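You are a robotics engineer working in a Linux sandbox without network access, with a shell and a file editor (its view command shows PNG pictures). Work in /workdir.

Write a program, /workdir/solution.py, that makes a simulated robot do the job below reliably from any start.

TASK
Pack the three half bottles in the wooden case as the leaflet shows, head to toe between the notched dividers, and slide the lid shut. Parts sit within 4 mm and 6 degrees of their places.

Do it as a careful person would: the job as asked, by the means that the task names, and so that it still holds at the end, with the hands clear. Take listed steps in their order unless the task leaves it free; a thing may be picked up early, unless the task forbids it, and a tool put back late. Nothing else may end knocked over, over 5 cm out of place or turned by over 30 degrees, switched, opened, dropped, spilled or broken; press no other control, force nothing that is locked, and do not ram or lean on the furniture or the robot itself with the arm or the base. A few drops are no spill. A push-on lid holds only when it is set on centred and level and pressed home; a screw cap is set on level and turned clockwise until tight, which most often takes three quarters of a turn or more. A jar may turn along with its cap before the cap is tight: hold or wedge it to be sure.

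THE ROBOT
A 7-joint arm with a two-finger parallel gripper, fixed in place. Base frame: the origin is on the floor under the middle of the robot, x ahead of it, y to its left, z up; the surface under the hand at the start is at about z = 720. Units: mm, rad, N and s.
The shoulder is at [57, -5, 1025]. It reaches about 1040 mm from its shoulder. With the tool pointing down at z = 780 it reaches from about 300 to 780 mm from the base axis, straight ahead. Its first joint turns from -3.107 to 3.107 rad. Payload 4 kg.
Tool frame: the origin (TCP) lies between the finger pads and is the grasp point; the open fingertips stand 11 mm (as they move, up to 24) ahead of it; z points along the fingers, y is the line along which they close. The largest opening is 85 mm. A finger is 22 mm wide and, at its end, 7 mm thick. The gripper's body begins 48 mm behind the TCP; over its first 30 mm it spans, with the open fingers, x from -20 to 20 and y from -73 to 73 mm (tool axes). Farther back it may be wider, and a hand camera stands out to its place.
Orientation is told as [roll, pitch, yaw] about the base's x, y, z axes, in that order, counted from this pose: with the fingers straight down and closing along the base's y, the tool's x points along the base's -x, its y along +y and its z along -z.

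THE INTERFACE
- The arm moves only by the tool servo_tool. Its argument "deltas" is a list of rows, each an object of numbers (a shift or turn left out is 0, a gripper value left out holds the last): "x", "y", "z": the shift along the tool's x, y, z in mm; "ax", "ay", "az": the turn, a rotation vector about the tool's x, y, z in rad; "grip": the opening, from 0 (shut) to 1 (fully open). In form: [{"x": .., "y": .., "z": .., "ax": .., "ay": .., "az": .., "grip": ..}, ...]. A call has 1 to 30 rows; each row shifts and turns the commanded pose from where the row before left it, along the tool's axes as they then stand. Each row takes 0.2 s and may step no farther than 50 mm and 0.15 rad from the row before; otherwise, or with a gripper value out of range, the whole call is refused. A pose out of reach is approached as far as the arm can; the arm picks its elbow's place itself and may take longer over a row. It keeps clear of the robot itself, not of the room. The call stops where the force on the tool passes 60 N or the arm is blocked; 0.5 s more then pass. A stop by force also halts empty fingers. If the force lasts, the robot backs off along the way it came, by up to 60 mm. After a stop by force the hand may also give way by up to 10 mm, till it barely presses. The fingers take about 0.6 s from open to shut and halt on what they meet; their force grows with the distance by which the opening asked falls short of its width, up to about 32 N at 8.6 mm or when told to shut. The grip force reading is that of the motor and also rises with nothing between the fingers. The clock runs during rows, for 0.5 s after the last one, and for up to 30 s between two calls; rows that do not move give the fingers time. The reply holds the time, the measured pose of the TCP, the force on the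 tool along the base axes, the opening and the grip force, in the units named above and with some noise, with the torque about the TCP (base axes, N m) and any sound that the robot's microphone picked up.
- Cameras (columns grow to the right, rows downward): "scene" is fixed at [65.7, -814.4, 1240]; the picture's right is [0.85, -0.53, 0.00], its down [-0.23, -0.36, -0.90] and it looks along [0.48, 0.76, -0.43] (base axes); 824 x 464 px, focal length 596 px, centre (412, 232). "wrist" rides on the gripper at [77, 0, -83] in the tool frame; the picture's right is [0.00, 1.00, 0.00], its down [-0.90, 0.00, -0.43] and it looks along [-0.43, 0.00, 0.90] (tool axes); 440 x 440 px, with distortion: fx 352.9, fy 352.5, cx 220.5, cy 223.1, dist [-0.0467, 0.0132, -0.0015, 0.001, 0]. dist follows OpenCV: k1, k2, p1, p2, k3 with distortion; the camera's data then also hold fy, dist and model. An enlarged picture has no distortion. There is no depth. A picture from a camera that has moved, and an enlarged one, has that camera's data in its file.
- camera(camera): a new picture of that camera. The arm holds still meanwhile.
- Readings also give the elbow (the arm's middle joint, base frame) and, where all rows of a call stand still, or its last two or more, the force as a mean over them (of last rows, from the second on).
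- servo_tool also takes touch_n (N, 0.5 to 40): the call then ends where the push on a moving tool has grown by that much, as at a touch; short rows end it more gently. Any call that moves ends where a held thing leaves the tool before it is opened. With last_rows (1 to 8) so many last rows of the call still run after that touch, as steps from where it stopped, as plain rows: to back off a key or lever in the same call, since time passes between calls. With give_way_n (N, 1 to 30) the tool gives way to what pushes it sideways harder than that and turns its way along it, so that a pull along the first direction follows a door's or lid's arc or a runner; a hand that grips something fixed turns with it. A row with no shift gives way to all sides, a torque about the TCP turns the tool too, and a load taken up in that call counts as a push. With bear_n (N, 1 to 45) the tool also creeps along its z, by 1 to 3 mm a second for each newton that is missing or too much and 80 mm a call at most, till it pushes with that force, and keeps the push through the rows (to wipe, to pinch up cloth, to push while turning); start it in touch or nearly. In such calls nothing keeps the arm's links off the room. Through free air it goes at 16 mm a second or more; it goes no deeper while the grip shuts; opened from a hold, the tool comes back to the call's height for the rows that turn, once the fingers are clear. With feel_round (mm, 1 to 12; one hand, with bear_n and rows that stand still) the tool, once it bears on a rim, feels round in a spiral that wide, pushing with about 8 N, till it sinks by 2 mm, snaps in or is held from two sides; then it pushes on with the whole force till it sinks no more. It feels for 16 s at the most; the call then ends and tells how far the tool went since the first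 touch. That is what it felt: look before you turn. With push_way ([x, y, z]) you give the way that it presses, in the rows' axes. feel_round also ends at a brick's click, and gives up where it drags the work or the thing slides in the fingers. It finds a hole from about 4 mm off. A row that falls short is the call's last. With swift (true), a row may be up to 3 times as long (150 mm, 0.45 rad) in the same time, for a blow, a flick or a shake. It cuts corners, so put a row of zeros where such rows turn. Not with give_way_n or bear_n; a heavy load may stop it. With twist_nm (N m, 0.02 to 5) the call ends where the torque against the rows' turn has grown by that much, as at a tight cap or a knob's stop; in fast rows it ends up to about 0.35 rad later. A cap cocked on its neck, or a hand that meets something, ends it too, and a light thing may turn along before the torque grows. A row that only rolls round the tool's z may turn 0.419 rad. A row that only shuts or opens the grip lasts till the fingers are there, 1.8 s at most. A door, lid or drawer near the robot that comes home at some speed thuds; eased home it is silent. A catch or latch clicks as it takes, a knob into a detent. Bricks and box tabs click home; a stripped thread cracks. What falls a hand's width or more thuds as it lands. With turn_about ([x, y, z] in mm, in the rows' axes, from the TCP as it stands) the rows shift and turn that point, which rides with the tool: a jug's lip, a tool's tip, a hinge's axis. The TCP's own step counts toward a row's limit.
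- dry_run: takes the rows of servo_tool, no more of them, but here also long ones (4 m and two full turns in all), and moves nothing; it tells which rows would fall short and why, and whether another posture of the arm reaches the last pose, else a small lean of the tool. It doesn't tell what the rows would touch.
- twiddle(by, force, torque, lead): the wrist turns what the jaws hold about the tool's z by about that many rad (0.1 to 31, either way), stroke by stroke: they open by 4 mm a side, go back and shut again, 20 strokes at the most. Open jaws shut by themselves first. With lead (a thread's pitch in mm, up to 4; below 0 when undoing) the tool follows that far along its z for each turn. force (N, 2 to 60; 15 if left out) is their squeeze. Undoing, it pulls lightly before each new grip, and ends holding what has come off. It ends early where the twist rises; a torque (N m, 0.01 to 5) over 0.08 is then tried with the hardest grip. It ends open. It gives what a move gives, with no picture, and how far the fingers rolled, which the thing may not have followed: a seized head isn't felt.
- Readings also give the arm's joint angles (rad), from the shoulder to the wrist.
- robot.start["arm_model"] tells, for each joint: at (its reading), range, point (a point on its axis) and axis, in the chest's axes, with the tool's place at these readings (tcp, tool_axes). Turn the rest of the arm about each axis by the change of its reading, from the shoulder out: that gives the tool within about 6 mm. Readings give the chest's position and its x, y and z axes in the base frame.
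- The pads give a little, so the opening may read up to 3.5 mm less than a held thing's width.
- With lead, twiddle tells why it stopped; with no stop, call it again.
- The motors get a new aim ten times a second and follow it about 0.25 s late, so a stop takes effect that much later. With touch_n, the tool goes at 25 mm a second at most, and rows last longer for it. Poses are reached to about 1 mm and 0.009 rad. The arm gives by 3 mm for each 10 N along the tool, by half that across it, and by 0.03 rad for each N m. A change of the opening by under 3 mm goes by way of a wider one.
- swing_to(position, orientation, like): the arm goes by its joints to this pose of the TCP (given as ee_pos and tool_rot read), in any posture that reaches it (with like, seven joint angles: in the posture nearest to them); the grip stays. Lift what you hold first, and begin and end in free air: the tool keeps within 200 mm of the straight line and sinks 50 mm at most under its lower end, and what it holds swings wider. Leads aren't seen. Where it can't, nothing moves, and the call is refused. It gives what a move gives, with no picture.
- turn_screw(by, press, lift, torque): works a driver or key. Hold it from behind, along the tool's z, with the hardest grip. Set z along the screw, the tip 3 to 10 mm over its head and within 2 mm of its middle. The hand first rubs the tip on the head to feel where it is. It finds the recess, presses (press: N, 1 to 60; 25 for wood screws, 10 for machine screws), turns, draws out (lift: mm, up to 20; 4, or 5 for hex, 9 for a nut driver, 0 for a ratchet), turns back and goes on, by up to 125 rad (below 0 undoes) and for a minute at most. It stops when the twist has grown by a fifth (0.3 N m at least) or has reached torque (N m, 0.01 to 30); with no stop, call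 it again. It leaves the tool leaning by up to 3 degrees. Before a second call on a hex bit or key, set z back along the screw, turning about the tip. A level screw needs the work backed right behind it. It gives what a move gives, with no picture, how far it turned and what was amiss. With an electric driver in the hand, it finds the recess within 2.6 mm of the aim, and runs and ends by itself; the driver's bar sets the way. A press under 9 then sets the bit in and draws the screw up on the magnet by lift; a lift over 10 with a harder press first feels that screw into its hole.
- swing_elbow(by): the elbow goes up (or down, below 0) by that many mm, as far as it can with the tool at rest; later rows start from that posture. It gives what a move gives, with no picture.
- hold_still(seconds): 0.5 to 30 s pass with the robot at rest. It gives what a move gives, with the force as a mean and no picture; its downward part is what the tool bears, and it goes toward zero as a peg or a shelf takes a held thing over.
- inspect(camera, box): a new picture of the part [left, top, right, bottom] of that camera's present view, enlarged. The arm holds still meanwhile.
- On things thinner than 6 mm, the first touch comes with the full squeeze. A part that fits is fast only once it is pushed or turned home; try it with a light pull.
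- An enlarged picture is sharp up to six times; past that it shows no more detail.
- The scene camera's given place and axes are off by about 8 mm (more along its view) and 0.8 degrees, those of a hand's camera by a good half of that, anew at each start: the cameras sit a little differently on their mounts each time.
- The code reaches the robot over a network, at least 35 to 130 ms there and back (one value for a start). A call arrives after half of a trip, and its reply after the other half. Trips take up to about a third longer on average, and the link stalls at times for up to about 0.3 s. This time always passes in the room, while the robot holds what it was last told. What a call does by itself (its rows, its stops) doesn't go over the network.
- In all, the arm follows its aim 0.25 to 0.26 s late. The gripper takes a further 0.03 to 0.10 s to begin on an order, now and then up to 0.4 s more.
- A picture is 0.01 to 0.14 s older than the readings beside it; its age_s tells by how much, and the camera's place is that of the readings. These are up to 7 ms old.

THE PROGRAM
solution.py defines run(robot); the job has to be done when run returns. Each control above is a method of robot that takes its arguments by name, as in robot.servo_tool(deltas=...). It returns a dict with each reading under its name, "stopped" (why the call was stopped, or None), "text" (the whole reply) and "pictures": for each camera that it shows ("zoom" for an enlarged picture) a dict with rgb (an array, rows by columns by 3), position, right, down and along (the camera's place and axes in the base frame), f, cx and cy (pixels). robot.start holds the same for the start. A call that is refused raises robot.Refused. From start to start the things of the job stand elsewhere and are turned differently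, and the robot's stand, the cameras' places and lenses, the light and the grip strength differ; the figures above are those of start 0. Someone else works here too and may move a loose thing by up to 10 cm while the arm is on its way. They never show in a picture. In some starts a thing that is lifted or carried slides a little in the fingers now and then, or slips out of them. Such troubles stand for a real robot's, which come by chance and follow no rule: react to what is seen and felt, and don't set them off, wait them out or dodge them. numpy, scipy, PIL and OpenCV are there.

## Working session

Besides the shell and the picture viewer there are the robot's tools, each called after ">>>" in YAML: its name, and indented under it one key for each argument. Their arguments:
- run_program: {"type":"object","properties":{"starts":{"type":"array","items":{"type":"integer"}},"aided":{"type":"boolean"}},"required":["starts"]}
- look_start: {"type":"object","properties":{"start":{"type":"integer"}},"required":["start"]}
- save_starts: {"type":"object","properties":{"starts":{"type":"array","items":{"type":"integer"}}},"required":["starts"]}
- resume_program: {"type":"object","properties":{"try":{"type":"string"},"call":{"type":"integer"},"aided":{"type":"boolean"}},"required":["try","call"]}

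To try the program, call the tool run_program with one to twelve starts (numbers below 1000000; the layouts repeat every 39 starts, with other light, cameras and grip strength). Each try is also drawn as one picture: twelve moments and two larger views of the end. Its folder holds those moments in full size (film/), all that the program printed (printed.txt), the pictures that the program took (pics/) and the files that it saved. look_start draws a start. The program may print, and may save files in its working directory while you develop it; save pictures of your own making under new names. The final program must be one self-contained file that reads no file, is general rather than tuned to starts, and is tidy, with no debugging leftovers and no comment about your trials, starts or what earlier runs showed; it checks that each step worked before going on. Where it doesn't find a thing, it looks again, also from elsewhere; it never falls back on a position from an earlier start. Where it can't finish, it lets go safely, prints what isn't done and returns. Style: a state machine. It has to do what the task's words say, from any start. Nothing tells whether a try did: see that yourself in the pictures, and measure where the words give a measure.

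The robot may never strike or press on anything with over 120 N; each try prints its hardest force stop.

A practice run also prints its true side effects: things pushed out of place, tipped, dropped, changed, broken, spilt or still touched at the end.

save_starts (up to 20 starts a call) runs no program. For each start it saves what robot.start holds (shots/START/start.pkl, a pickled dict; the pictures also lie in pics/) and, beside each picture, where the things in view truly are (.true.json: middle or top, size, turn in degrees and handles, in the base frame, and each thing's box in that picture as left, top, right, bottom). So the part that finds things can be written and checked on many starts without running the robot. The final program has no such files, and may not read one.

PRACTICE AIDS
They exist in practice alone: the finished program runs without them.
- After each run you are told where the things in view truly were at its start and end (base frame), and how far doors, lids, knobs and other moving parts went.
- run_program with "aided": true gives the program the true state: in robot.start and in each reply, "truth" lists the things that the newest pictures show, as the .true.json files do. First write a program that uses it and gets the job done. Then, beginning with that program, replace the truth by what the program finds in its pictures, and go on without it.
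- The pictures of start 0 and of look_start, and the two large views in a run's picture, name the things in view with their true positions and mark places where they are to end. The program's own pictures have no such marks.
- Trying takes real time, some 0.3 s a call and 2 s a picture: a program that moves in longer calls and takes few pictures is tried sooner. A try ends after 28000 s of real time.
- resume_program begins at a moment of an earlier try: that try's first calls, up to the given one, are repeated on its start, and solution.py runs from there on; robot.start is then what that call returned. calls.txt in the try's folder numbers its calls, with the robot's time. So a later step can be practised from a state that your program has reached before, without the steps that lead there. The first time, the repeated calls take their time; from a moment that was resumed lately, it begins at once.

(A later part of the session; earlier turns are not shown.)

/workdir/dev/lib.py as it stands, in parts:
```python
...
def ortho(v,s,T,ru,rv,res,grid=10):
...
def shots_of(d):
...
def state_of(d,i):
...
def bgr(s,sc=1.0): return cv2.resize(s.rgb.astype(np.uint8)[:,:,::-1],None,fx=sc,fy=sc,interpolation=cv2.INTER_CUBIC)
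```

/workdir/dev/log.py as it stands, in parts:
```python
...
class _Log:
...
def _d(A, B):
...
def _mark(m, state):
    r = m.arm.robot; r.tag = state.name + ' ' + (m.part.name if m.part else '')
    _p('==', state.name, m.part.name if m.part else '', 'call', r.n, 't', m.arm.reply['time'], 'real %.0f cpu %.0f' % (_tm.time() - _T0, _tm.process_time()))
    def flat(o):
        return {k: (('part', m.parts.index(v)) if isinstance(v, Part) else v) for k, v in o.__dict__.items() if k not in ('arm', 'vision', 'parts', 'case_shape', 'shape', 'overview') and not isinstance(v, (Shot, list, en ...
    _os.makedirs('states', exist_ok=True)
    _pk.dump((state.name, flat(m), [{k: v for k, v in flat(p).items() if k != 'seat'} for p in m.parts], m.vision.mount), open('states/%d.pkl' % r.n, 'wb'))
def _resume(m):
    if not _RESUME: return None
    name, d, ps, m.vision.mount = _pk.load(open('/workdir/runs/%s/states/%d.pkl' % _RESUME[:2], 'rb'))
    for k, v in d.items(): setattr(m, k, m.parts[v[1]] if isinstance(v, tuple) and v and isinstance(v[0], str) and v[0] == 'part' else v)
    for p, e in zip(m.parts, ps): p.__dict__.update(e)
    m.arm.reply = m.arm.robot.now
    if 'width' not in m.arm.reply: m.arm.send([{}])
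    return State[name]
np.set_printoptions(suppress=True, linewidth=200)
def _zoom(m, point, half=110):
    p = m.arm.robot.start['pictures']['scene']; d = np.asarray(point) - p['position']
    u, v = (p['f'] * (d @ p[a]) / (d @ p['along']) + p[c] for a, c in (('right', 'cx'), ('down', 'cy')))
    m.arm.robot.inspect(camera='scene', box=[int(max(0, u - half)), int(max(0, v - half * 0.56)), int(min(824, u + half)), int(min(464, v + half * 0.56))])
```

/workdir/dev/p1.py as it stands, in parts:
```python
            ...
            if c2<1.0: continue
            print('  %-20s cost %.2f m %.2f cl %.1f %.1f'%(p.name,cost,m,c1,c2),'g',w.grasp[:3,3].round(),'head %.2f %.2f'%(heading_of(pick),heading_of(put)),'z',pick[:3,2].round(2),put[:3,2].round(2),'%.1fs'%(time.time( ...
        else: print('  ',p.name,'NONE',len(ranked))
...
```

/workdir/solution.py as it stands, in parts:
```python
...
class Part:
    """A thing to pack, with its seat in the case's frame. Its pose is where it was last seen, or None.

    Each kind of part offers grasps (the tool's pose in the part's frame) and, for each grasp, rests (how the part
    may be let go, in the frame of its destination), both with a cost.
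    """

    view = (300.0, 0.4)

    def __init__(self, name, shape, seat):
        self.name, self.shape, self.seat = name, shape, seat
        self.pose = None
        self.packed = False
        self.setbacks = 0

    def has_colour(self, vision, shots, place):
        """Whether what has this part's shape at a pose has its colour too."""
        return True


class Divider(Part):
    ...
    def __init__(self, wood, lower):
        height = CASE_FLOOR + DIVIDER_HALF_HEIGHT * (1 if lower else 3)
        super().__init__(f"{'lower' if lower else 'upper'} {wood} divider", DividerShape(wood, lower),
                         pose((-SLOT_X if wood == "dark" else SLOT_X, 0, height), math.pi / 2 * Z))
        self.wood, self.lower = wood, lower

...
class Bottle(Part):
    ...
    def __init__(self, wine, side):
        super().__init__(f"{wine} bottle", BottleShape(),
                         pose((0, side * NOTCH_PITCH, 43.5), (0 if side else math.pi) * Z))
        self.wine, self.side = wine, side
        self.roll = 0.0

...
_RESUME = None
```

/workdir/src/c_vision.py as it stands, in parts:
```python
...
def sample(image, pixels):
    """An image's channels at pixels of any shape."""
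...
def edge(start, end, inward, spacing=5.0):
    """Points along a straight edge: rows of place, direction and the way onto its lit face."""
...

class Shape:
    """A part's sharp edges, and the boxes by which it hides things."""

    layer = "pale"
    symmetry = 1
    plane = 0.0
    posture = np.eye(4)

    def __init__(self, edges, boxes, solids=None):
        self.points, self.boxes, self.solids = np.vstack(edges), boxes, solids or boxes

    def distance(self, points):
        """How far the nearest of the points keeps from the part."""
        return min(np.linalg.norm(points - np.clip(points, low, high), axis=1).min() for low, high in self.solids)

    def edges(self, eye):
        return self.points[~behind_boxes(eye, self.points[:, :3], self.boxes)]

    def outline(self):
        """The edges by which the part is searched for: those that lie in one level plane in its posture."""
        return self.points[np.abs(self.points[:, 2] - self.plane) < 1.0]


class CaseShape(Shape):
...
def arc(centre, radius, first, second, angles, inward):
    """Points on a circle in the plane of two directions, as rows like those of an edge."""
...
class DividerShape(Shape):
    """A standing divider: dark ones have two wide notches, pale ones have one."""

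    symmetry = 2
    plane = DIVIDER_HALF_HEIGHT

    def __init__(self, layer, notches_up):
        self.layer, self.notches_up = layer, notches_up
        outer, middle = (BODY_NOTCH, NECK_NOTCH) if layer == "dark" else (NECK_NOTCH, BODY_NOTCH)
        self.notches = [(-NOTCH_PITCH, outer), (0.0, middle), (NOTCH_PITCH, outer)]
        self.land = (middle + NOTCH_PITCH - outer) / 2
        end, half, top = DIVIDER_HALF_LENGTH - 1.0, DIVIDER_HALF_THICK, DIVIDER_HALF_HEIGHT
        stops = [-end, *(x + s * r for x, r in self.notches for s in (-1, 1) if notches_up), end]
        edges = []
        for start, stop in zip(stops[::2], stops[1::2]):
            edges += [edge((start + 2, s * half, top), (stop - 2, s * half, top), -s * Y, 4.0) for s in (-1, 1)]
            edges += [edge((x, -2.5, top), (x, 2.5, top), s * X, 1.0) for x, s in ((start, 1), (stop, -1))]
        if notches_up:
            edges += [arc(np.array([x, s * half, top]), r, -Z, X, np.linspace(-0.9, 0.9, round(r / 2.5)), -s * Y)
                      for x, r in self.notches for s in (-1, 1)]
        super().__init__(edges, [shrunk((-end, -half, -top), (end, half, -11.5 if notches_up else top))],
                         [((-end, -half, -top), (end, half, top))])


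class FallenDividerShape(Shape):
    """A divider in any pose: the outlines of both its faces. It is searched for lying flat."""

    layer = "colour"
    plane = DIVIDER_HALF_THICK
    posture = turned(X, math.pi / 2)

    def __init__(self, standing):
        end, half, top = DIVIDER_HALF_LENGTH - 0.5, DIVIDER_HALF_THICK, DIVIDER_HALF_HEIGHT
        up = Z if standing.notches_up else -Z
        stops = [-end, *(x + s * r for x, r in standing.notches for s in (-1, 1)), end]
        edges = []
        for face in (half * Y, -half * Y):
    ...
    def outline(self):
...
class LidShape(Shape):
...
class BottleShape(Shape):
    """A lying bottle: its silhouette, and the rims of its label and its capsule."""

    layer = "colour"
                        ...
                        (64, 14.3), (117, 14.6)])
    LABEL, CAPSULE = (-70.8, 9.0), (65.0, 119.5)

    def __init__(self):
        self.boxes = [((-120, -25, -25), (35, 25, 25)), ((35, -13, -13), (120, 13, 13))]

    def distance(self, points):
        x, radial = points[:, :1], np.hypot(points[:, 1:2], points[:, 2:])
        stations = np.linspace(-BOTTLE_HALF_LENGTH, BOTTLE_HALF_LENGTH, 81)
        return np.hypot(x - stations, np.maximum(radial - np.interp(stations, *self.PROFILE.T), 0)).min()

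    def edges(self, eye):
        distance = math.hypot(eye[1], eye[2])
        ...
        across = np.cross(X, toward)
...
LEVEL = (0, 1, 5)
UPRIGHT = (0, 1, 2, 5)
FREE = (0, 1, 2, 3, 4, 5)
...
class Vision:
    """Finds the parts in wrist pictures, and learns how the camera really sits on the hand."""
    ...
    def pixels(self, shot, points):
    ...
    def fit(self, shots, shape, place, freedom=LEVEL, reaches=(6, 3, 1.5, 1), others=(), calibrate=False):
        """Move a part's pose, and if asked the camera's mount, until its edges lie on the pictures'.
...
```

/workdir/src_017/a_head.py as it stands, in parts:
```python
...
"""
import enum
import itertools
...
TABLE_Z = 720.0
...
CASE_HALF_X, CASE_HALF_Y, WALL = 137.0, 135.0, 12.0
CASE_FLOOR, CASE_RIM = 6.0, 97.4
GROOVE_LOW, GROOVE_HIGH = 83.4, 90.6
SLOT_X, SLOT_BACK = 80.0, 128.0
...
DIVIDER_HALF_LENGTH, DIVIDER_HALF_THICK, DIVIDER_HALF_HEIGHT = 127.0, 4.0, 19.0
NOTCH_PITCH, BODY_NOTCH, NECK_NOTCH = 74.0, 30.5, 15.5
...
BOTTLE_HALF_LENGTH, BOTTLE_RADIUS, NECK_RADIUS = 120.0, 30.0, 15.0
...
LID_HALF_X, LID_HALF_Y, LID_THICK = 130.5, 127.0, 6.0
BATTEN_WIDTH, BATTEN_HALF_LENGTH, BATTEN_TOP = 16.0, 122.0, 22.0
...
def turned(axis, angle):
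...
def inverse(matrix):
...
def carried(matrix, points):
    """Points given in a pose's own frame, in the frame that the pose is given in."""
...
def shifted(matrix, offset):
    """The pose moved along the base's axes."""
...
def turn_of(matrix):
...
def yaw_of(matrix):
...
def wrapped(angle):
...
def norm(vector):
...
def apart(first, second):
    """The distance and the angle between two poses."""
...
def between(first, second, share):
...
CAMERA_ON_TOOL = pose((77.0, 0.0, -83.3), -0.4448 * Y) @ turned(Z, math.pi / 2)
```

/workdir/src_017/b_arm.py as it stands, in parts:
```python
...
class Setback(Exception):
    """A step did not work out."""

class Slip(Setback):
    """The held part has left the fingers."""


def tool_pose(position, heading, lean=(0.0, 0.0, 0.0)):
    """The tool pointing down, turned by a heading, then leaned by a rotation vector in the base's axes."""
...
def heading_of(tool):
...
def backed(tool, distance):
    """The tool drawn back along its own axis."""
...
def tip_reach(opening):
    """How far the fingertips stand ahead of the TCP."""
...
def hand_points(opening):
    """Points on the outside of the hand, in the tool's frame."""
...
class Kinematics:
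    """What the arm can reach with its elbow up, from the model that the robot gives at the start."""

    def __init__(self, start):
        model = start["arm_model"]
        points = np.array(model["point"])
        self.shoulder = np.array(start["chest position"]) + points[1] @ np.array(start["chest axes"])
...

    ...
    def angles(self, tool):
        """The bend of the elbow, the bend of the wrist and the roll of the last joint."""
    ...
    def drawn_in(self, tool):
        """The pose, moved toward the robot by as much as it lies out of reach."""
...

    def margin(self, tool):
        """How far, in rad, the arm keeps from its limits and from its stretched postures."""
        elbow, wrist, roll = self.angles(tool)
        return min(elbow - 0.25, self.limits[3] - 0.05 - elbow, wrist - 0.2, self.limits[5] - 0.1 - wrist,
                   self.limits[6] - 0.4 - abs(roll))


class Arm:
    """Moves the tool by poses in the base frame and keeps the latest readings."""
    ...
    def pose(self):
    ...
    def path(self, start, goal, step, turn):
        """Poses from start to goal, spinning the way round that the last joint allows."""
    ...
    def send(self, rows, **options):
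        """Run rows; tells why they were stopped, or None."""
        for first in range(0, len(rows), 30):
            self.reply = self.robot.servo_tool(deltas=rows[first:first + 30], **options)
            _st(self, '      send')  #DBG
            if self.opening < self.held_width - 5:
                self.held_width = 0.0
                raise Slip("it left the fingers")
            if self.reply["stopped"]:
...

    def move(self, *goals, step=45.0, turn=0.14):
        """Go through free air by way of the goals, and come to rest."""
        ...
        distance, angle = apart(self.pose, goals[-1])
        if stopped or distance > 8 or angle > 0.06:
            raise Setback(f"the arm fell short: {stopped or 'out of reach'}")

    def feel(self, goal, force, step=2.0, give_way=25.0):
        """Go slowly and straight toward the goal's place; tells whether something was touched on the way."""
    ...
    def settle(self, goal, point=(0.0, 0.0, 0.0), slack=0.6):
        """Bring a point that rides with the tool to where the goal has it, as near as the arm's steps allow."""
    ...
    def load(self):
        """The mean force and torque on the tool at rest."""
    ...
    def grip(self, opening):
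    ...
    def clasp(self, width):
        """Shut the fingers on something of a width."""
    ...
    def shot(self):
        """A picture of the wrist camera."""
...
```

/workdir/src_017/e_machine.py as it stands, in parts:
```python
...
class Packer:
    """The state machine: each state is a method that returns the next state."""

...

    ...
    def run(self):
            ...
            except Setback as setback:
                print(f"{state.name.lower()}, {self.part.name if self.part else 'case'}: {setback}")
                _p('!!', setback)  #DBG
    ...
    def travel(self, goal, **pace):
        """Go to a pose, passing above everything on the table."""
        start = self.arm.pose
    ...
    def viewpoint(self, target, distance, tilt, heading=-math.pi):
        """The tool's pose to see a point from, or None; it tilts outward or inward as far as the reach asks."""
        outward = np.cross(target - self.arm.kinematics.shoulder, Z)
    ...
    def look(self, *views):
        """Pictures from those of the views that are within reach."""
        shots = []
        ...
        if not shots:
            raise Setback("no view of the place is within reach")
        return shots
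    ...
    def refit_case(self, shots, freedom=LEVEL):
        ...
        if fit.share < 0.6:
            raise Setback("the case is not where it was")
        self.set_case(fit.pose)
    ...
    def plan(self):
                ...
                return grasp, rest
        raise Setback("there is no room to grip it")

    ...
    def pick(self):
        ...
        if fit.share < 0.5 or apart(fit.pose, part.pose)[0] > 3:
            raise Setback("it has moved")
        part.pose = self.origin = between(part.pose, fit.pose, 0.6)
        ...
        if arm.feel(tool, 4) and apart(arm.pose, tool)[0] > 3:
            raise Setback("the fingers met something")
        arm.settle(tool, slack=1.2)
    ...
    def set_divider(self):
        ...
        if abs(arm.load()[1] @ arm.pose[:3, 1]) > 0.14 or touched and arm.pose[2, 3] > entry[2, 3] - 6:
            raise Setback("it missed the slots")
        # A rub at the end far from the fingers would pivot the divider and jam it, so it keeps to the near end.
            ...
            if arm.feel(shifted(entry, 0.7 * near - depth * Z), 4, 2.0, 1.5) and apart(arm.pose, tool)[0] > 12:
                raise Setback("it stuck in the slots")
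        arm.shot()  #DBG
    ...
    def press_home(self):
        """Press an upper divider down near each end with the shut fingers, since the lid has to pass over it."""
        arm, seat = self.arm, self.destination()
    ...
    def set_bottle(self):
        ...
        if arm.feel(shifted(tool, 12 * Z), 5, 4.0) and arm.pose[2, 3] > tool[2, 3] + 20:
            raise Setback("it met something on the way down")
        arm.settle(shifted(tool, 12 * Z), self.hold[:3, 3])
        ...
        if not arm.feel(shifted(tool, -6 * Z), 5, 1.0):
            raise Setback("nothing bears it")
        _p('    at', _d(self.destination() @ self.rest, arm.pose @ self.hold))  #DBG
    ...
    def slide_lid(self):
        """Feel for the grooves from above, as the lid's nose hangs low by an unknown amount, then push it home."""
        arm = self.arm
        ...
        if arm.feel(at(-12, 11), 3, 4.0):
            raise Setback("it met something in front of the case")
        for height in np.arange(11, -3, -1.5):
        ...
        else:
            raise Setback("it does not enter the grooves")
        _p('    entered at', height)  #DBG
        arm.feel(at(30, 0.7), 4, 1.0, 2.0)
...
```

View /tmp/a.png

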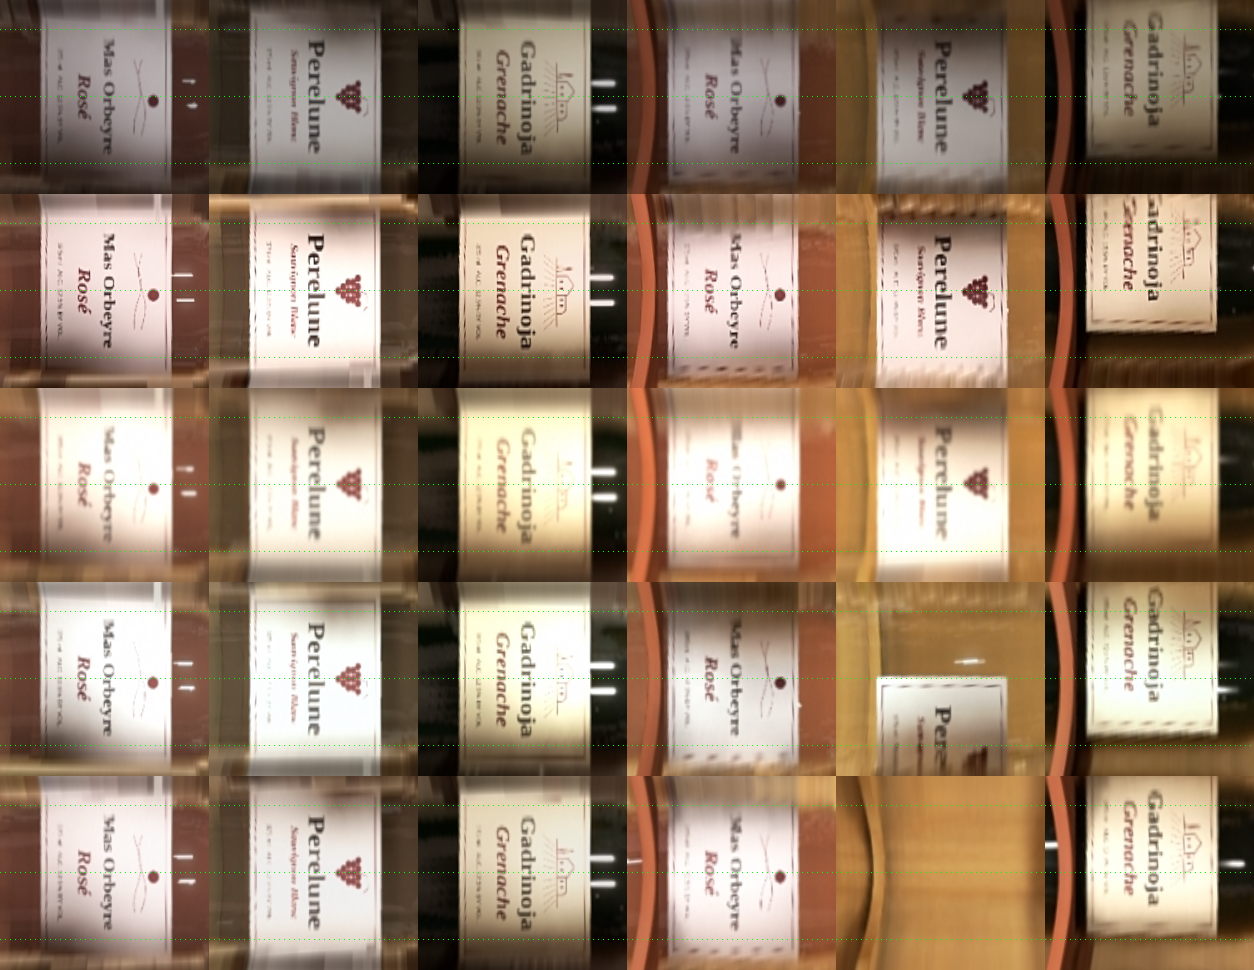

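```bash
cd /workdir && cat > /tmp/t.py <<'E'
exec(open('/workdir/dev/lib.py').read())
def st_before(run,i): return state_of(run,max(k for k in (int(f.split('/')[-1][:-4]) for f in glob.glob('/workdir/runs/%s/states/*'%run)) if k<i))
sh=BottleShape()
STEP=0.02
def ink(v,shot,place):
    x,a=np.meshgrid(np.arange(-65,4,0.7),np.arange(-52,53)*STEP)
    P=np.dstack([x,-30*np.sin(a),30*np.cos(a)])
    g=sample(shot.rgb,v.pixels(shot,carried(place,P)))[...,1]
    g=g/(np.percentile(g,80,axis=1,keepdims=True)+20)
    return (ndimage.gaussian_filter(g,1.0)-ndimage.gaussian_filter(g,(12,1.0))).astype(np.float32)
def roll(ref,cur):
    best=[]
    for k in range(-65,66):
        a=cur[max(0,k):len(cur)+min(0,k)];b=ref[max(0,-k):len(ref)+min(0,-k),4:-4]
        best.append(cv2.matchTemplate(a,b,cv2.TM_CCOEFF_NORMED).max()*math.sqrt(len(a)/len(ref)))
    k=int(np.argmax(best));second=max(b for j,b in enumerate(best) if abs(j-k)>8)
    return '%5.2f(%.2f/%.2f)'%((k-65)*STEP,best[k],second)
for run in ('017_start40','017_start44','017_start51','017_start65','017_start39'):
    S=shots_of(run);out=[]
    def get(tag,k,j=0):
        i=[i for i,s in S.items() if s.tag==tag][j]
        n,d,ps,m=st_before(run,i);v=Vision();v.mount=m
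        f=v.fit([S[i]],sh,ps[k]['pose'],LEVEL,(4,2,1));return ink(v,S[i],f.pose)
    for k,w in ((2,'rose'),(4,'white'),(3,'red')):
        ref=get('FIND white bottle' if k!=2 else 'FIND rose bottle',k)
        out.append(w+' '+roll(ref,get('FIND %s bottle'%w,k,-1))+' '+roll(ref,get('CHECK upper dark divider',k))+' '+roll(ref,get('CHECK upper pale divider',k)))
    print(run,' | '.join(out),[round(p.get('roll',0),2) for p in st_before(run,999)[2][2:5]])
E
python3 /tmp/t.py
```

```text
017_start40 rose  0.00(1.00/0.11)  0.00(0.91/0.09)  0.00(0.92/0.12) | white  0.08(0.91/0.17)  0.00(0.97/0.17)  0.00(0.95/0.18) | red  0.00(0.91/0.16) -0.42(0.77/0.12) -0.40(0.75/0.14) [np.float64(-0.0), np.float64(-0.48), np.float64(-0.0)]
017_start44 rose  0.00(1.00/0.09)  0.00(0.87/0.14)  0.00(0.87/0.14) | white  0.28(0.82/0.19)  0.02(0.94/0.16)  0.02(0.93/0.17) | red  0.00(0.84/0.14) -0.72(0.71/0.14) -0.68(0.70/0.16) [np.float64(0.0), np.float64(-0.76), np.float64(-0.0)]
017_start51 rose  0.00(1.00/0.08) -0.06(0.89/0.11) -0.04(0.87/0.17) | white  0.08(0.90/0.17) -0.02(0.94/0.17)  0.00(0.94/0.18) | red  0.00(0.87/0.17) -0.34(0.77/0.13) -0.32(0.78/0.11) [np.float64(-0.09), np.float64(-0.38), np.float64(-0.0)]
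017_start65 rose  0.00(1.00/0.12)  0.00(0.89/0.17)  0.00(0.89/0.14) | white -0.68(0.15/0.09)  1.26(0.40/0.19)  1.26(0.42/0.18) | red  0.00(0.84/0.14) -0.52(0.72/0.12) -0.56(0.69/0.14) [np.float64(0.0), np.float64(-0.48), np.float64(0.0)]
017_start39 rose  0.00(1.00/0.09)  0.00(0.92/0.16)  0.00(0.92/0.12) | white -0.04(0.30/0.13)  0.20(0.08/0.08) -1.30(0.08/0.08) | red  0.00(0.90/0.14) -0.38(0.76/0.14) -0.34(0.81/0.12) [np.float64(-0.0), np.float64(-0.48), np.float64(0.0)]
```

```bash
cd /workdir && cat > /tmp/t.py <<'E'
exec(open('/workdir/dev/lib.py').read())
def st_before(run,i): return state_of(run,max(k for k in (int(f.split('/')[-1][:-4]) for f in glob.glob('/workdir/runs/%s/states/*'%run)) if k<i))
run='017_start51';S=shots_of(run)
print([(i,s.tag) for i,s in S.items() if s.tag.startswith('FIND')])
n,d,ps,m=state_of(run,16);v=Vision();v.mount=m
def g(tag,j=0): return S[[i for i,s in S.items() if s.tag==tag][j]]
a=ortho(v,g('FIND upper dark divider'),shifted(ps[5]['pose'],-10*Z),(-70,70),(-30,80),0.25)
b=ortho(v,g('FIND white bottle',-1),shifted(ps[2]['pose'],-20*Z),(-140,140),(-50,170),0.5,20)
c=bgr(g('CARRY upper dark divider'));e=bgr(g('CARRY lid'))
im=np.zeros((880,1560,3),np.uint8)
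im[:440,:560]=a;im[440:,:560]=b;im[:440,560:1000]=c;im[440:,560:1000]=e
f=cv2.imread(sorted(glob.glob('runs/%s/film/*'%run))[-1]);print(f.shape,sorted(glob.glob('runs/%s/film/*'%run)))
cv2.imwrite('/tmp/a.png',im[:,:1000]);cv2.imwrite('/tmp/b.png',f)
E
python3 /tmp/t.py
```

```text
[(18, 'FIND lower dark divider'), (47, 'FIND lower pale divider'), (79, 'FIND rose bottle'), (106, 'FIND white bottle'), (134, 'FIND red bottle'), (161, 'FIND white bottle'), (189, 'FIND upper dark divider'), (226, 'FIND upper pale divider'), (263, 'FIND lid')]
(400, 640, 3) ['runs/017_start51/film/00_0s.png', 'runs/017_start51/film/01_28s.png', 'runs/017_start51/film/02_79s.png', 'runs/017_start51/film/03_96s.png', 'runs/017_start51/film/04_130s.png', 'runs/017_start51/film/05_168s.png', 'runs/017_start51/film/06_212s.png', 'runs/017_start51/film/07_272s.png', 'runs/017_start51/film/08_335s.png', 'runs/017_start51/film/09_400s.png', 'runs/017_start51/film/10_502s.png', 'runs/017_start51/film/11_589s.png']
```

View /tmp/a.png

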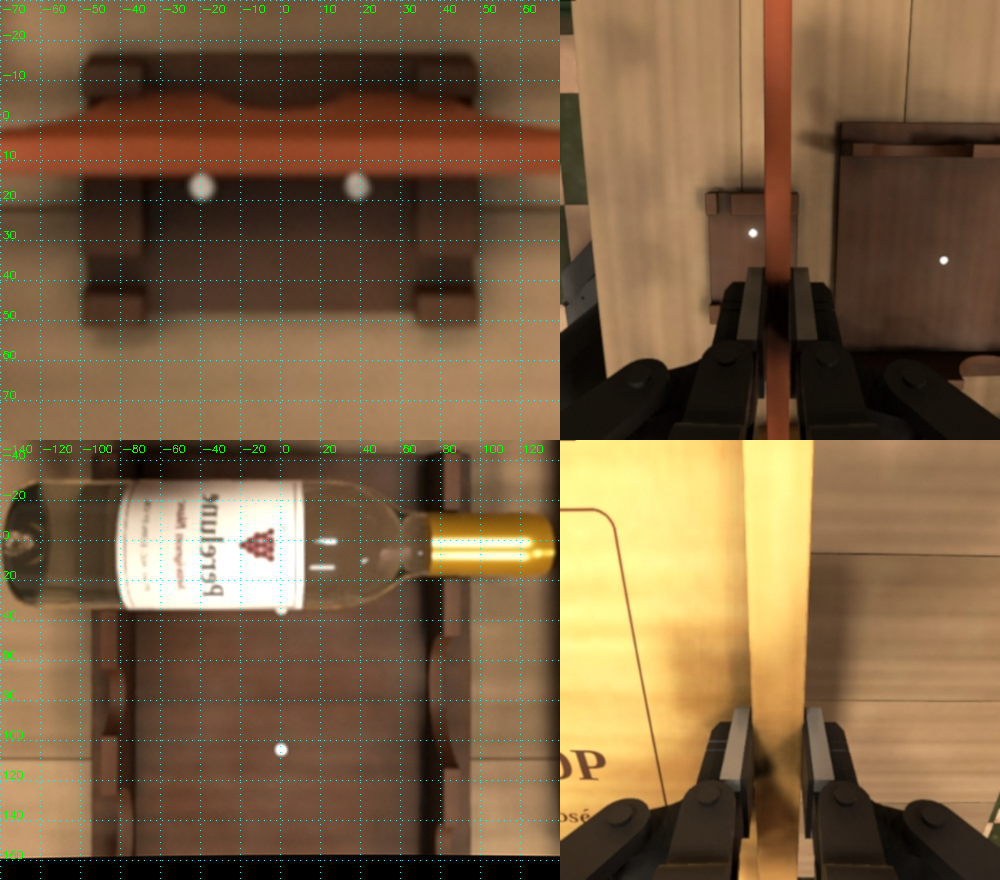

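View /tmp/b.png

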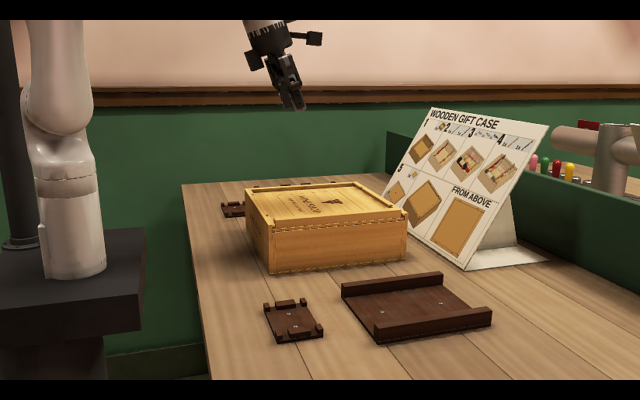

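```bash
cd /workdir && cat > src/d_parts.py <<'E'


# ---------------------------------------------------------------- the parts, and how to hold them

class Grasp:
    """The tool's pose in a part's frame as it holds the part, and as it comes to grip it if that differs."""

    def __init__(self, tool, width, gap, cost, approach=None):
        self.tool, self.approach = tool, tool if approach is None else approach
        self.width, self.opening, self.release, self.cost = width, width + gap, width + gap / 2 + 1, cost


class Part:
    """A thing to pack, with its seat in the case's frame.

    Its pose is where it was last seen and its home where it first lay, on its stand; both may be None.
    """

    view = (300.0, 0.4)
    least_share = 0.7

    def __init__(self, name, shape, seat, stand=None):
        self.name, self.shape, self.seat, self.stand = name, shape, seat, stand
        self.fallen_shape = shape
        self.pose = self.home = None
        self.packed = False
        self.moves = self.setbacks = 0

    def has_colour(self, vision, shots, place):
        """Whether what has this part's shape at a pose has its colour too."""
        return True

    def straightened(self, place):
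        """Of the poses that look alike, the one that the part is described by."""
        return place

    def lift_from(self, place):
        """How far the part has to rise from a pose to pass over the case."""
        corners = [corner for box in self.shape.solids for corner in itertools.product(*zip(*box))]
        return max(30.0, TABLE_Z + CASE_RIM + 24 - carried(place, corners)[:, 2].min())


class Divider(Part):
    rest_height = TABLE_Z + 25.0
    weight = 0.5
    view = (300.0, 0.0)
    THICK = 2 * DIVIDER_HALF_THICK
    END_LAND = DIVIDER_HALF_LENGTH - 12.0

    def __init__(self, wood, lower):
        height = CASE_FLOOR + DIVIDER_HALF_HEIGHT * (1 if lower else 3)
        stand = Solid([((-50, -20, -25), (50, 20, -19)), ((-50, -20, -25), (-34, 20, -10)), ((34, -20, -25), (50, 20, -10))])
        super().__init__(f"{'lower' if lower else 'upper'} {wood} divider", DividerShape(wood, lower),
                         pose((-SLOT_X if wood == "dark" else SLOT_X, 0, height), math.pi / 2 * Z), stand)
        self.fallen_shape = FallenDividerShape(self.shape)
        self.wood, self.lower = wood, lower
        self.lands = [s * x for x in (self.shape.land, self.END_LAND) for s in (-1, 1)]

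    def has_colour(self, vision, shots, place):
        colour = vision.colour(shots, place, [(x + dx, 0, z) for x in self.lands for dx in (-6, 0, 6) for z in (8, 17)])
        return colour is not None and (colour[1] < 0.66 * colour[0]) == (self.wood == "dark")

    def pinch(self, spin, along, depth, pitch, twist=0.0):
        """By the faces, from the top edge. With a twist, the fingers tip a lying divider up as they shut."""
        tips = (along, 0, DIVIDER_HALF_HEIGHT - depth - 8 * abs(math.sin(pitch)) * bool(twist))
        tool = turned(Z, spin) @ backed(tool_pose(tips, math.pi, -pitch * Y), tip_reach(self.THICK))
        hinge = pose(-DIVIDER_HALF_HEIGHT * Z)
        return Grasp(tool, self.THICK, 16 + 20 * abs(twist), abs(pitch) + 4 * abs(twist) + abs(along) / 150,
                     hinge @ turned(X, twist) @ inverse(hinge) @ tool)

    def slotting_grasps(self):
        """Beside the middle notch, pitched so that the camera sees the divider's end."""
        along = self.shape.land if self.lower else 42.0
        return [self.pinch(spin, along, 13, pitch) for spin in (0, math.pi) for pitch in (0.25, 0.35)]

    def pinches(self, place):
        """All grasps by the faces that suit the way the divider stands or lies."""
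        twists = [0.0] if place[2, 2] > 0.7 else -np.sign(place[2, 1]) * np.array([0, 0.3, 0.45, 0.6])
        return [self.pinch(spin, along, 15, pitch, twist) for spin, along, pitch, twist in
                itertools.product((0, math.pi), self.lands, np.arange(-2, 3) * 0.3, twists)]

    def spans(self, place):
        """The grasps by the edges of a lying divider: on its lands, or with a finger in a wide notch."""
        back = -DIVIDER_HALF_HEIGHT if self.lower else DIVIDER_HALF_HEIGHT
        strips = [(x, 2 * DIVIDER_HALF_HEIGHT, abs(x) / 150) for x in self.lands]
        strips += [(x, 9.5, 1.5) for x, radius in self.shape.notches if radius == BODY_NOTCH]
        face_up = turned(X, -math.copysign(math.pi / 2, place[2, 1]))
        grasps = []
        for (along, width, cost), heading, pitch, depth in itertools.product(strips, (0, math.pi), (0, -0.3, 0.3), (12, 6.5)):
            tips = (DIVIDER_HALF_THICK - depth + 11 * abs(math.sin(pitch))) * Z
            tool = pose((along, 0, back - math.copysign(width / 2, back))) @ face_up @ tool_pose(tips, heading, pitch * Y)
            grasps.append(Grasp(backed(tool, tip_reach(width)), width, 12, cost + 2 * abs(pitch) - depth / 10))
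        return grasps


class Bottle(Part):
    """Its pose leaves out its roll, which is the turn of its label from the top."""

    rest_height = TABLE_Z + 43.0
    weight = 6.5
    least_share = 0.55
    BALANCE, GRIP_DEPTH, WALL_LEAN = -20.0, 10.0, 0.38
    ANGLE_STEP = 0.02

    def __init__(self, wine, side):
        stand = Solid([((-96, -43, -43), (96, 43, -37)), ((-92, -43, -43), (-78, 43, -10)), ((78, -43, -43), (92, 43, -10))])
        super().__init__(f"{wine} bottle", BottleShape(),
                         pose((0, side * NOTCH_PITCH, 43.5), (0 if side else math.pi) * Z), stand)
        self.wine, self.side = wine, side
        self.roll, self.label = 0.0, None

    def has_colour(self, vision, shots, place):
        capsule = np.vstack([arc(x * X, NECK_RADIUS, Z, Y, np.linspace(-0.7, 0.7, 5), X)[:, :3]
                             for x in np.linspace(72, 114, 8)])
        colour = vision.colour(shots, place, capsule)
        if colour is None:
            return False
        red, green, blue = colour
        if green < 0.45 * red and blue < 0.45 * red:
            return self.wine == "red"
        return self.wine == "white" if blue < 0.45 * green else self.wine == "rose" and blue > max(0.75 * red, 70)

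    def straightened(self, place):
        return pose(place[:3, 3], yaw_of(place) * Z) @ turned(Y, -math.asin(place[2, 0]))

    def unrolled_print(self, vision, shot):
        """The print on the bottle's upper side, unrolled: rows go round the bottle."""
        x, angle = np.meshgrid(np.arange(-65, 4, 0.7), np.arange(-52, 53) * self.ANGLE_STEP)
        surface = np.dstack([x, -BOTTLE_RADIUS * np.sin(angle), BOTTLE_RADIUS * np.cos(angle)])
        grey = sample(shot.rgb, vision.pixels(shot, carried(self.pose, surface)))[..., 1]
        grey /= np.percentile(grey, 80, axis=1, keepdims=True) + 20
        return ndimage.gaussian_filter(grey, 1.0) - ndimage.gaussian_filter(grey, (12, 1.0))

    def read_roll(self, vision, shots):
        """Measure the roll against the label as it first lay, on top; a label out of sight is underneath."""
        prints = [self.unrolled_print(vision, shot) for shot in shots]
        if self.label is None:
            self.label = prints[0]
        rows, matches = len(self.label), []
        for seen, shift in itertools.product(prints, range(-65, 66)):
            now, then = seen[max(0, shift):rows + min(0, shift)], self.label[max(0, -shift):rows + min(0, -shift), 4:-4]
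            matches.append((cv2.matchTemplate(now, then, cv2.TM_CCOEFF_NORMED).max() * math.sqrt(len(now) / rows), shift))
        likeness, shift = max(matches)
        _p('    roll', self.name, 'was %.2f' % self.roll, 'seen %.2f (%.2f)' % (shift * self.ANGLE_STEP, likeness))  #DBG
        if likeness > 0.3:
            self.roll = shift * self.ANGLE_STEP
        elif abs(self.roll) < 1.0:
            self.roll = math.pi

    def grasp(self, style, lean):
        """About the bottle's point of balance; a style is a heading, a pitch and an offset along the bottle."""
        heading, pitch, offset = style
        tool = pose((self.BALANCE + offset, 0, 0), lean * X) @ tool_pose((0, 0, 0), heading, pitch * Y)
        return Grasp(backed(tool, tip_reach(2 * BOTTLE_RADIUS) - self.GRIP_DEPTH), 2 * BOTTLE_RADIUS, 9,
                     1.5 * abs(pitch) + abs(offset) / 25 + 0.2 * abs(lean))

    @staticmethod
    def styles():
        return itertools.product((0, math.pi), np.arange(-3, 4) * 0.1, (0, -34, 25))


class Lid(Part):
    rest_height = TABLE_Z + 26.0
    weight = 2.0
    view = (370.0, 0.4)
    HOME_DEPTH = 2 * CASE_HALF_X - WALL

    def __init__(self):
        super().__init__("lid", LidShape(), self.in_grooves(self.HOME_DEPTH))

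    @staticmethod
    def in_grooves(depth, height=0.0):
        """The lid's pose in the case's frame with its nose so far inside the mouth and so high over the grooves' floor."""
        return pose((CASE_HALF_X + LID_HALF_X - depth, 0, GROOVE_LOW + height))

    @staticmethod
    def grasps():
        """By the batten."""
        for heading, lean in itertools.product((-math.pi / 2, math.pi / 2), np.arange(-7, 8) * 0.15):
            tips = (LID_HALF_X - BATTEN_WIDTH / 2, 0, LID_THICK + 1.5 + 11 * abs(math.sin(lean)))
            yield Grasp(backed(tool_pose(tips, heading, lean * X), tip_reach(BATTEN_WIDTH)), BATTEN_WIDTH, 20, abs(lean))
E
cat > src/e_scene.py <<'E'


# ---------------------------------------------------------------- what is on the table

class Scene:
    """What is known of the things on the table, and how pictures bring it up to date."""

    def __init__(self):
        self.vision = Vision()
        self.case_shape, self.case = CaseShape(), None
        # The leaflet's order; the middle bottle goes in last, as the hand needs its room for the outer ones.
        self.bottles = [Bottle("rose", 1), Bottle("red", -1), Bottle("white", 0)]
        self.parts = [Divider("dark", True), Divider("pale", True), *self.bottles,
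                      Divider("dark", False), Divider("pale", False), Lid()]

    def seat(self, part):
        return self.case @ part.seat

    def others(self, part):
        """The shapes and poses of everything known but a part, or but the case for None."""
        things = [(other.shape, other.pose) for other in self.parts if other is not part and other.pose is not None]
        return things if part is None else [(self.case_shape, self.case), *things]

    def obstacles(self, part):
        return self.others(part) + [(other.stand, other.home) for other in self.parts
                                    if other.stand and other.home is not None]

    def free_cradles(self, bottle):
        """The places on the rack that no other bottle lies in or across."""
        others = [other for other in self.bottles if other is not bottle and other.pose is not None]
        axis = np.outer(np.linspace(-110, 110, 12), X)
        return [owner.home for owner in self.bottles if owner.home is not None
                and all(other.shape.distance(carried(inverse(other.pose) @ owner.home, axis)) > 33 for other in others)]

    def is_seated(self, part):
        offset = inverse(self.seat(part)) @ part.pose
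        along = abs(offset[0, 0]) if isinstance(part, Divider) else offset[0, 0]
        return norm(offset[:3, 3] * (1, 1, 0.6)) < 2.8 and along > math.cos(0.05) and offset[2, 2] > 0.95

    def lid_depth(self, place):
        """How far the nose of the lid at a pose is in the grooves, or None."""
        offset = inverse(self.case) @ place
        x, y, z = carried(offset, -LID_HALF_X * X)
        engaged = -CASE_HALF_X < x < CASE_HALF_X - 6 and abs(y) < 7 and abs(z - GROOVE_LOW) < 7
        return CASE_HALF_X - x if engaged and norm(turn_of(offset)) < 0.1 else None

    def fit(self, shots, part, place, freedom, reaches):
        """Fit a part, or the case for None, minding what the other things hide."""
        shape = self.case_shape if part is None else part.fallen_shape if freedom == FREE else part.shape
        fit = self.vision.fit(shots, shape, place, freedom, reaches,
                              [(other.boxes, where) for other, where in self.others(part)])
        _p('    fit', part.name if part else 'case', _sh(fit.pose), 'share %.2f/%d wk %.2f' % (fit.share, fit.seen, fit.weakest), 'd', _d(place, fit.pose))  #DBG
        return fit

    def set_case(self, place):
        self.case = place
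        for part in self.parts:
            if part.packed:
                part.pose = self.seat(part)

    def spot_case(self, shots):
        """Where something like the case stands, as yet with any of its sides as the mouth; or None."""
        fits = [self.fit(shots, None, place, UPRIGHT, (10, 6, 3, 2, 1))
                for place in self.vision.search(shots, self.case_shape, TABLE_Z, 4)]
        return max((fit for fit in fits if fit.seen > 150), key=lambda fit: fit.share, default=None)

    def calibrate(self, shots, place):
        """Learn the camera's mount and the case's pose from pictures all round it; tells whether they agree."""
        trials = []
        for quarter in range(4):
            vision = Vision()
            trials.append((vision.fit(shots, self.case_shape, place @ turned(Z, quarter * math.pi / 2), UPRIGHT,
                                      (24, 18, 12, 8, 5, 3, 2, 1.5, 1, 1), calibrate=True), vision))
            _p('    calibrated', _sh(trials[-1][0].pose), trials[-1][0].share, vision.mount[:3, 3].round(2), turn_of(vision.mount).round(4))  #DBG
        fit, vision = max(trials, key=lambda trial: trial[0].merit)
        if fit.share > 0.8:
            self.vision = vision
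            self.set_case(fit.pose)
        return fit.share > 0.8

    def track_case(self, shots, freedom=LEVEL):
        """Measure the case near where it was; tells whether it is there."""
        fit = self.fit(shots, None, self.case, freedom, (8, 4, 2, 1))
        if fit.share > 0.6 and fit.weakest > 0.4:
            self.set_case(fit.pose)
        return fit.share > 0.6 and fit.weakest > 0.4

    def retrace_case(self, shots):
        """Search for the case after it was moved; tells whether it was found."""
        found = self.spot_case(shots)
        if found is None:
            return False
        trials = [self.fit(shots, None, shifted(found.pose, (self.case - found.pose)[2, 3] * Z)
                           @ turned(Z, quarter * math.pi / 2), LEVEL, (8, 4, 2, 1)) for quarter in range(4)]
        fit = max(trials, key=lambda trial: trial.merit)
        if fit.share > 0.7:
            self.set_case(fit.pose)
        return fit.share > 0.7

    def identify(self, shots, part, places, freedom=LEVEL):
        """The best fit of a part that starts from any of the places and is no other part; or None."""
        twins = [other.pose for other in self.parts if other is not part and type(other) is type(part)
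                 and other.pose is not None]
        fits = [self.fit(shots, part, place, freedom, (8, 5, 3, 2, 1)) for place in places]
        for fit in sorted(fits, key=lambda fit: -fit.merit):
            fit.pose = part.straightened(fit.pose)
            if (fit.share >= part.least_share and fit.weakest > 0.3 and fit.seen > 40
                    and all(apart(fit.pose, twin)[0] > 12 for twin in twins)
                    and part.has_colour(self.vision, shots, fit.pose)):
                return fit
        return None

    def spot_level(self, shots, part):
        """Search for a part that lies as it does on its stand."""
        return self.identify(shots, part, self.vision.search(shots, part.shape, part.rest_height, 6))

    def spot_fallen(self, shots, part, around):
        """Search around a place for a part that may lie in any way."""
        shapes = dict.fromkeys((part.shape, part.fallen_shape))
        return self.identify(shots, part, [place for shape in shapes for place in self.vision.search(
            shots, shape, TABLE_Z + shape.lowest, 40 // len(shapes), around)], FREE)

    def set_part(self, shots, part, place):
        """Take a measured pose, made exact where the part rests on its stand or in the grooves."""
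        level = pose((*place[:2, 3], part.rest_height), yaw_of(place) * Z)
        depth = self.lid_depth(place) if isinstance(part, Lid) else None
        distance, angle = apart(place, level)
        if depth is not None:
            place = self.case @ part.in_grooves(depth)
        elif 0 < distance < 3 and angle < 0.04:
            place = self.fit(shots, part, level, LEVEL, (3, 2, 1)).pose
        part.pose = place
        if isinstance(part, Bottle):
            part.read_roll(self.vision, shots)
E
cat > src/f_plan.py <<'E'


# ---------------------------------------------------------------- planning

class State(enum.Enum):
    SURVEY = enum.auto()
    CHOOSE = enum.auto()
    FIND = enum.auto()
    SEARCH = enum.auto()
    PLAN = enum.auto()
    PICK = enum.auto()
    CARRY = enum.auto()
    SLOT_DIVIDER = enum.auto()
    SEAT_BOTTLE = enum.auto()
    SLIDE_LID = enum.auto()
    SET_ASIDE = enum.auto()
    CHECK = enum.auto()
    PRESS_HOME = enum.auto()
    RECOVER = enum.auto()
    PUT_BACK = enum.auto()
    FINISH = enum.auto()
    DONE = enum.auto()


class Way:
    """How to move a part: a grasp, the tool's poses where it grips and where it lets go, and the state that ends it."""

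    def __init__(self, cost, grasp, start, put, state, run_up=110 * Z):
        self.cost, self.grasp, self.put, self.state, self.run_up = cost + grasp.cost, grasp, put, state, run_up
        self.pick = start @ grasp.approach

    @property
    def goal(self):
        return self.put @ inverse(self.grasp.tool)


class Planner:
    """Finds ways for one part that the arm can go and on which the hand touches nothing."""

    def __init__(self, kinematics, scene, part):
        self.kinematics, self.scene, self.part = kinematics, scene, part
        self.obstacles = scene.obstacles(part)
        self.known = {}

    def effort(self, tool, run_up=110 * Z):
        """A cost that grows as the arm nears its limits at a pose or on the way to it."""
        key = (tool.tobytes(), run_up.tobytes())
        if key not in self.known:
            least = min(self.kinematics.margin(place, self.part.weight) for place in (tool, shifted(tool, run_up)))
            self.known[key] = 2 * max(0, 0.3 - least) if least > 0 else math.inf
        return self.known[key]

    def room(self, tool, opening):
        """How far the hand keeps from the table and from the other things as it comes to a pose or rises from it."""
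        key = (tool.tobytes(), opening)
        if key not in self.known:
            stops = [backed(tool, back) for back in (0, 6, 14, 25, 45)]
            stops += [shifted(stop, up * Z) for stop in (stops[0], stops[-1]) for up in (20, 45)]
            points = np.vstack([carried(stop, hand_points(opening)) for stop in stops])
            points = points[points[:, 2] < TABLE_Z + 200]
            self.known[key] = min(points[:, 2].min() - TABLE_Z + 1, *(
                shape.distance(carried(inverse(place), points)) for shape, place in self.obstacles))
        return self.known[key]

    def cheapest(self, ways):
        """The best of the ways, or None; little room for the hand counts against a way."""
        rated = [(way.cost + self.effort(way.pick) + self.effort(way.put, way.run_up), way) for way in ways]
        best, least = None, math.inf
        for cost, way in sorted(rated, key=lambda pair: pair[0]):
            if cost >= least:
                break
            room = self.room(way.pick, way.grasp.opening)
            if room > 1.5:
                room = min(room, self.room(way.put, way.grasp.release))
            if room > 1.5 and cost + 0.2 * max(0, 4 - room) < least:
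                best, least = way, cost + 0.2 * max(0, 4 - room)
        return best

    # ------------------------------------------------------------ dividers

    def into_slots(self):
        """Near the floor the hand is too wide for the end wall, so a lower divider slides the last bit by itself."""
        start, seat = self.part.pose, self.scene.seat(self.part)
        return self.cheapest(Way(height / 5, grasp, start, seat @ pose(height * Z, spin * Z) @ grasp.tool, State.SLOT_DIVIDER)
                             for grasp in self.part.slotting_grasps() for spin in (0, math.pi) for height in range(0, 16, 2))

    def onto_end_wall(self, start, grasps):
        """Stand it on the case's closed end, where it can be gripped anew."""
        stand = self.scene.case @ pose((WALL / 2 + 1 - CASE_HALF_X, 0, CASE_RIM + DIVIDER_HALF_HEIGHT))
        return self.cheapest(Way(0, grasp, start, stand @ turned(Z, spin) @ grasp.tool, State.SET_ASIDE)
                             for grasp in grasps for spin in (-math.pi / 2, math.pi / 2))

    def across_corner(self):
        """Lay a lying divider across a corner of the case, where a finger can get under it."""
        part, ways = self.part, []
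        lying = turned(X, math.copysign(math.pi / 2, part.pose[2, 1]))
        for side, inset, spin in itertools.product((-1, 1), (50, 68), (0, math.pi)):
            middle = (WALL / 2 + inset - CASE_HALF_X, side * (CASE_HALF_Y - WALL / 2 - inset), CASE_RIM + DIVIDER_HALF_THICK)
            goal = self.scene.case @ pose(middle, (side * math.pi / 4 + spin) * Z) @ lying
            onward = self.onto_end_wall(goal, part.pinches(goal))
            if onward:
                cost = onward.cost + self.effort(onward.pick)
                ways += [Way(cost, grasp, part.pose, goal @ grasp.tool, State.SET_ASIDE) for grasp in part.spans(part.pose)]
        return self.cheapest(ways)

    # ------------------------------------------------------------ bottles

    def into_notches(self, start, roll, errors):
        """Next to a wall the hand leans toward the middle of the case. The label ends off the top by one of the errors."""
        bottle, seat, ways = self.part, self.scene.seat(self.part), []
        for style, extra in itertools.product(bottle.styles(), (0, -0.06, 0.06, -0.12, 0.12)):
            lean = bottle.WALL_LEAN * bottle.side + extra
            put = seat @ bottle.grasp(style, lean).tool
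            if self.effort(put) < math.inf:
                ways += [Way(3 * abs(extra) + abs(error) / max(errors), bottle.grasp(style, roll + lean - error), start, put,
                             State.SEAT_BOTTLE) for error in errors if abs(wrapped(roll + lean - error)) < 1.05]
        return self.cheapest(ways)

    def label_up(self):
        return self.into_notches(self.part.pose, self.part.roll, (0, -0.04, 0.04))

    def label_anyhow(self, start):
        return self.into_notches(start, self.part.roll, np.arange(-15, 16) * 0.2)

    def into_cradle(self, cradles):
        """Lay it in a cradle, or leave it in its own, rolled toward where it can go on with its label up."""
        bottle, ways = self.part, []
        leans = [(style, lean) for style in bottle.styles() for lean in np.arange(-10, 11) * 0.1]
        grasps = [(style, lean, bottle.grasp(style, lean)) for style, lean in leans]
        grasps = [entry for entry in grasps if self.effort(bottle.pose @ entry[2].tool) < math.inf]
        for cradle in cradles:
            distance, angle = apart(bottle.pose, cradle)
            stays = distance < 20 and angle < 0.06
            cradle = bottle.pose if stays else cradle
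            onward = self.label_anyhow(cradle)
            if onward is None:
                continue
            error = -wrapped(bottle.roll + turn_of(inverse(self.scene.seat(bottle)) @ onward.goal)[0])
            limits = (1.2, 1.0, 0.8, 0.6, 0.45, 0.3) if stays else (1.2, 0.8, 0.45, 0.2, 0)
            for (style, lean, grasp), turn in itertools.product(grasps, {np.clip(error, -most, most) for most in limits}):
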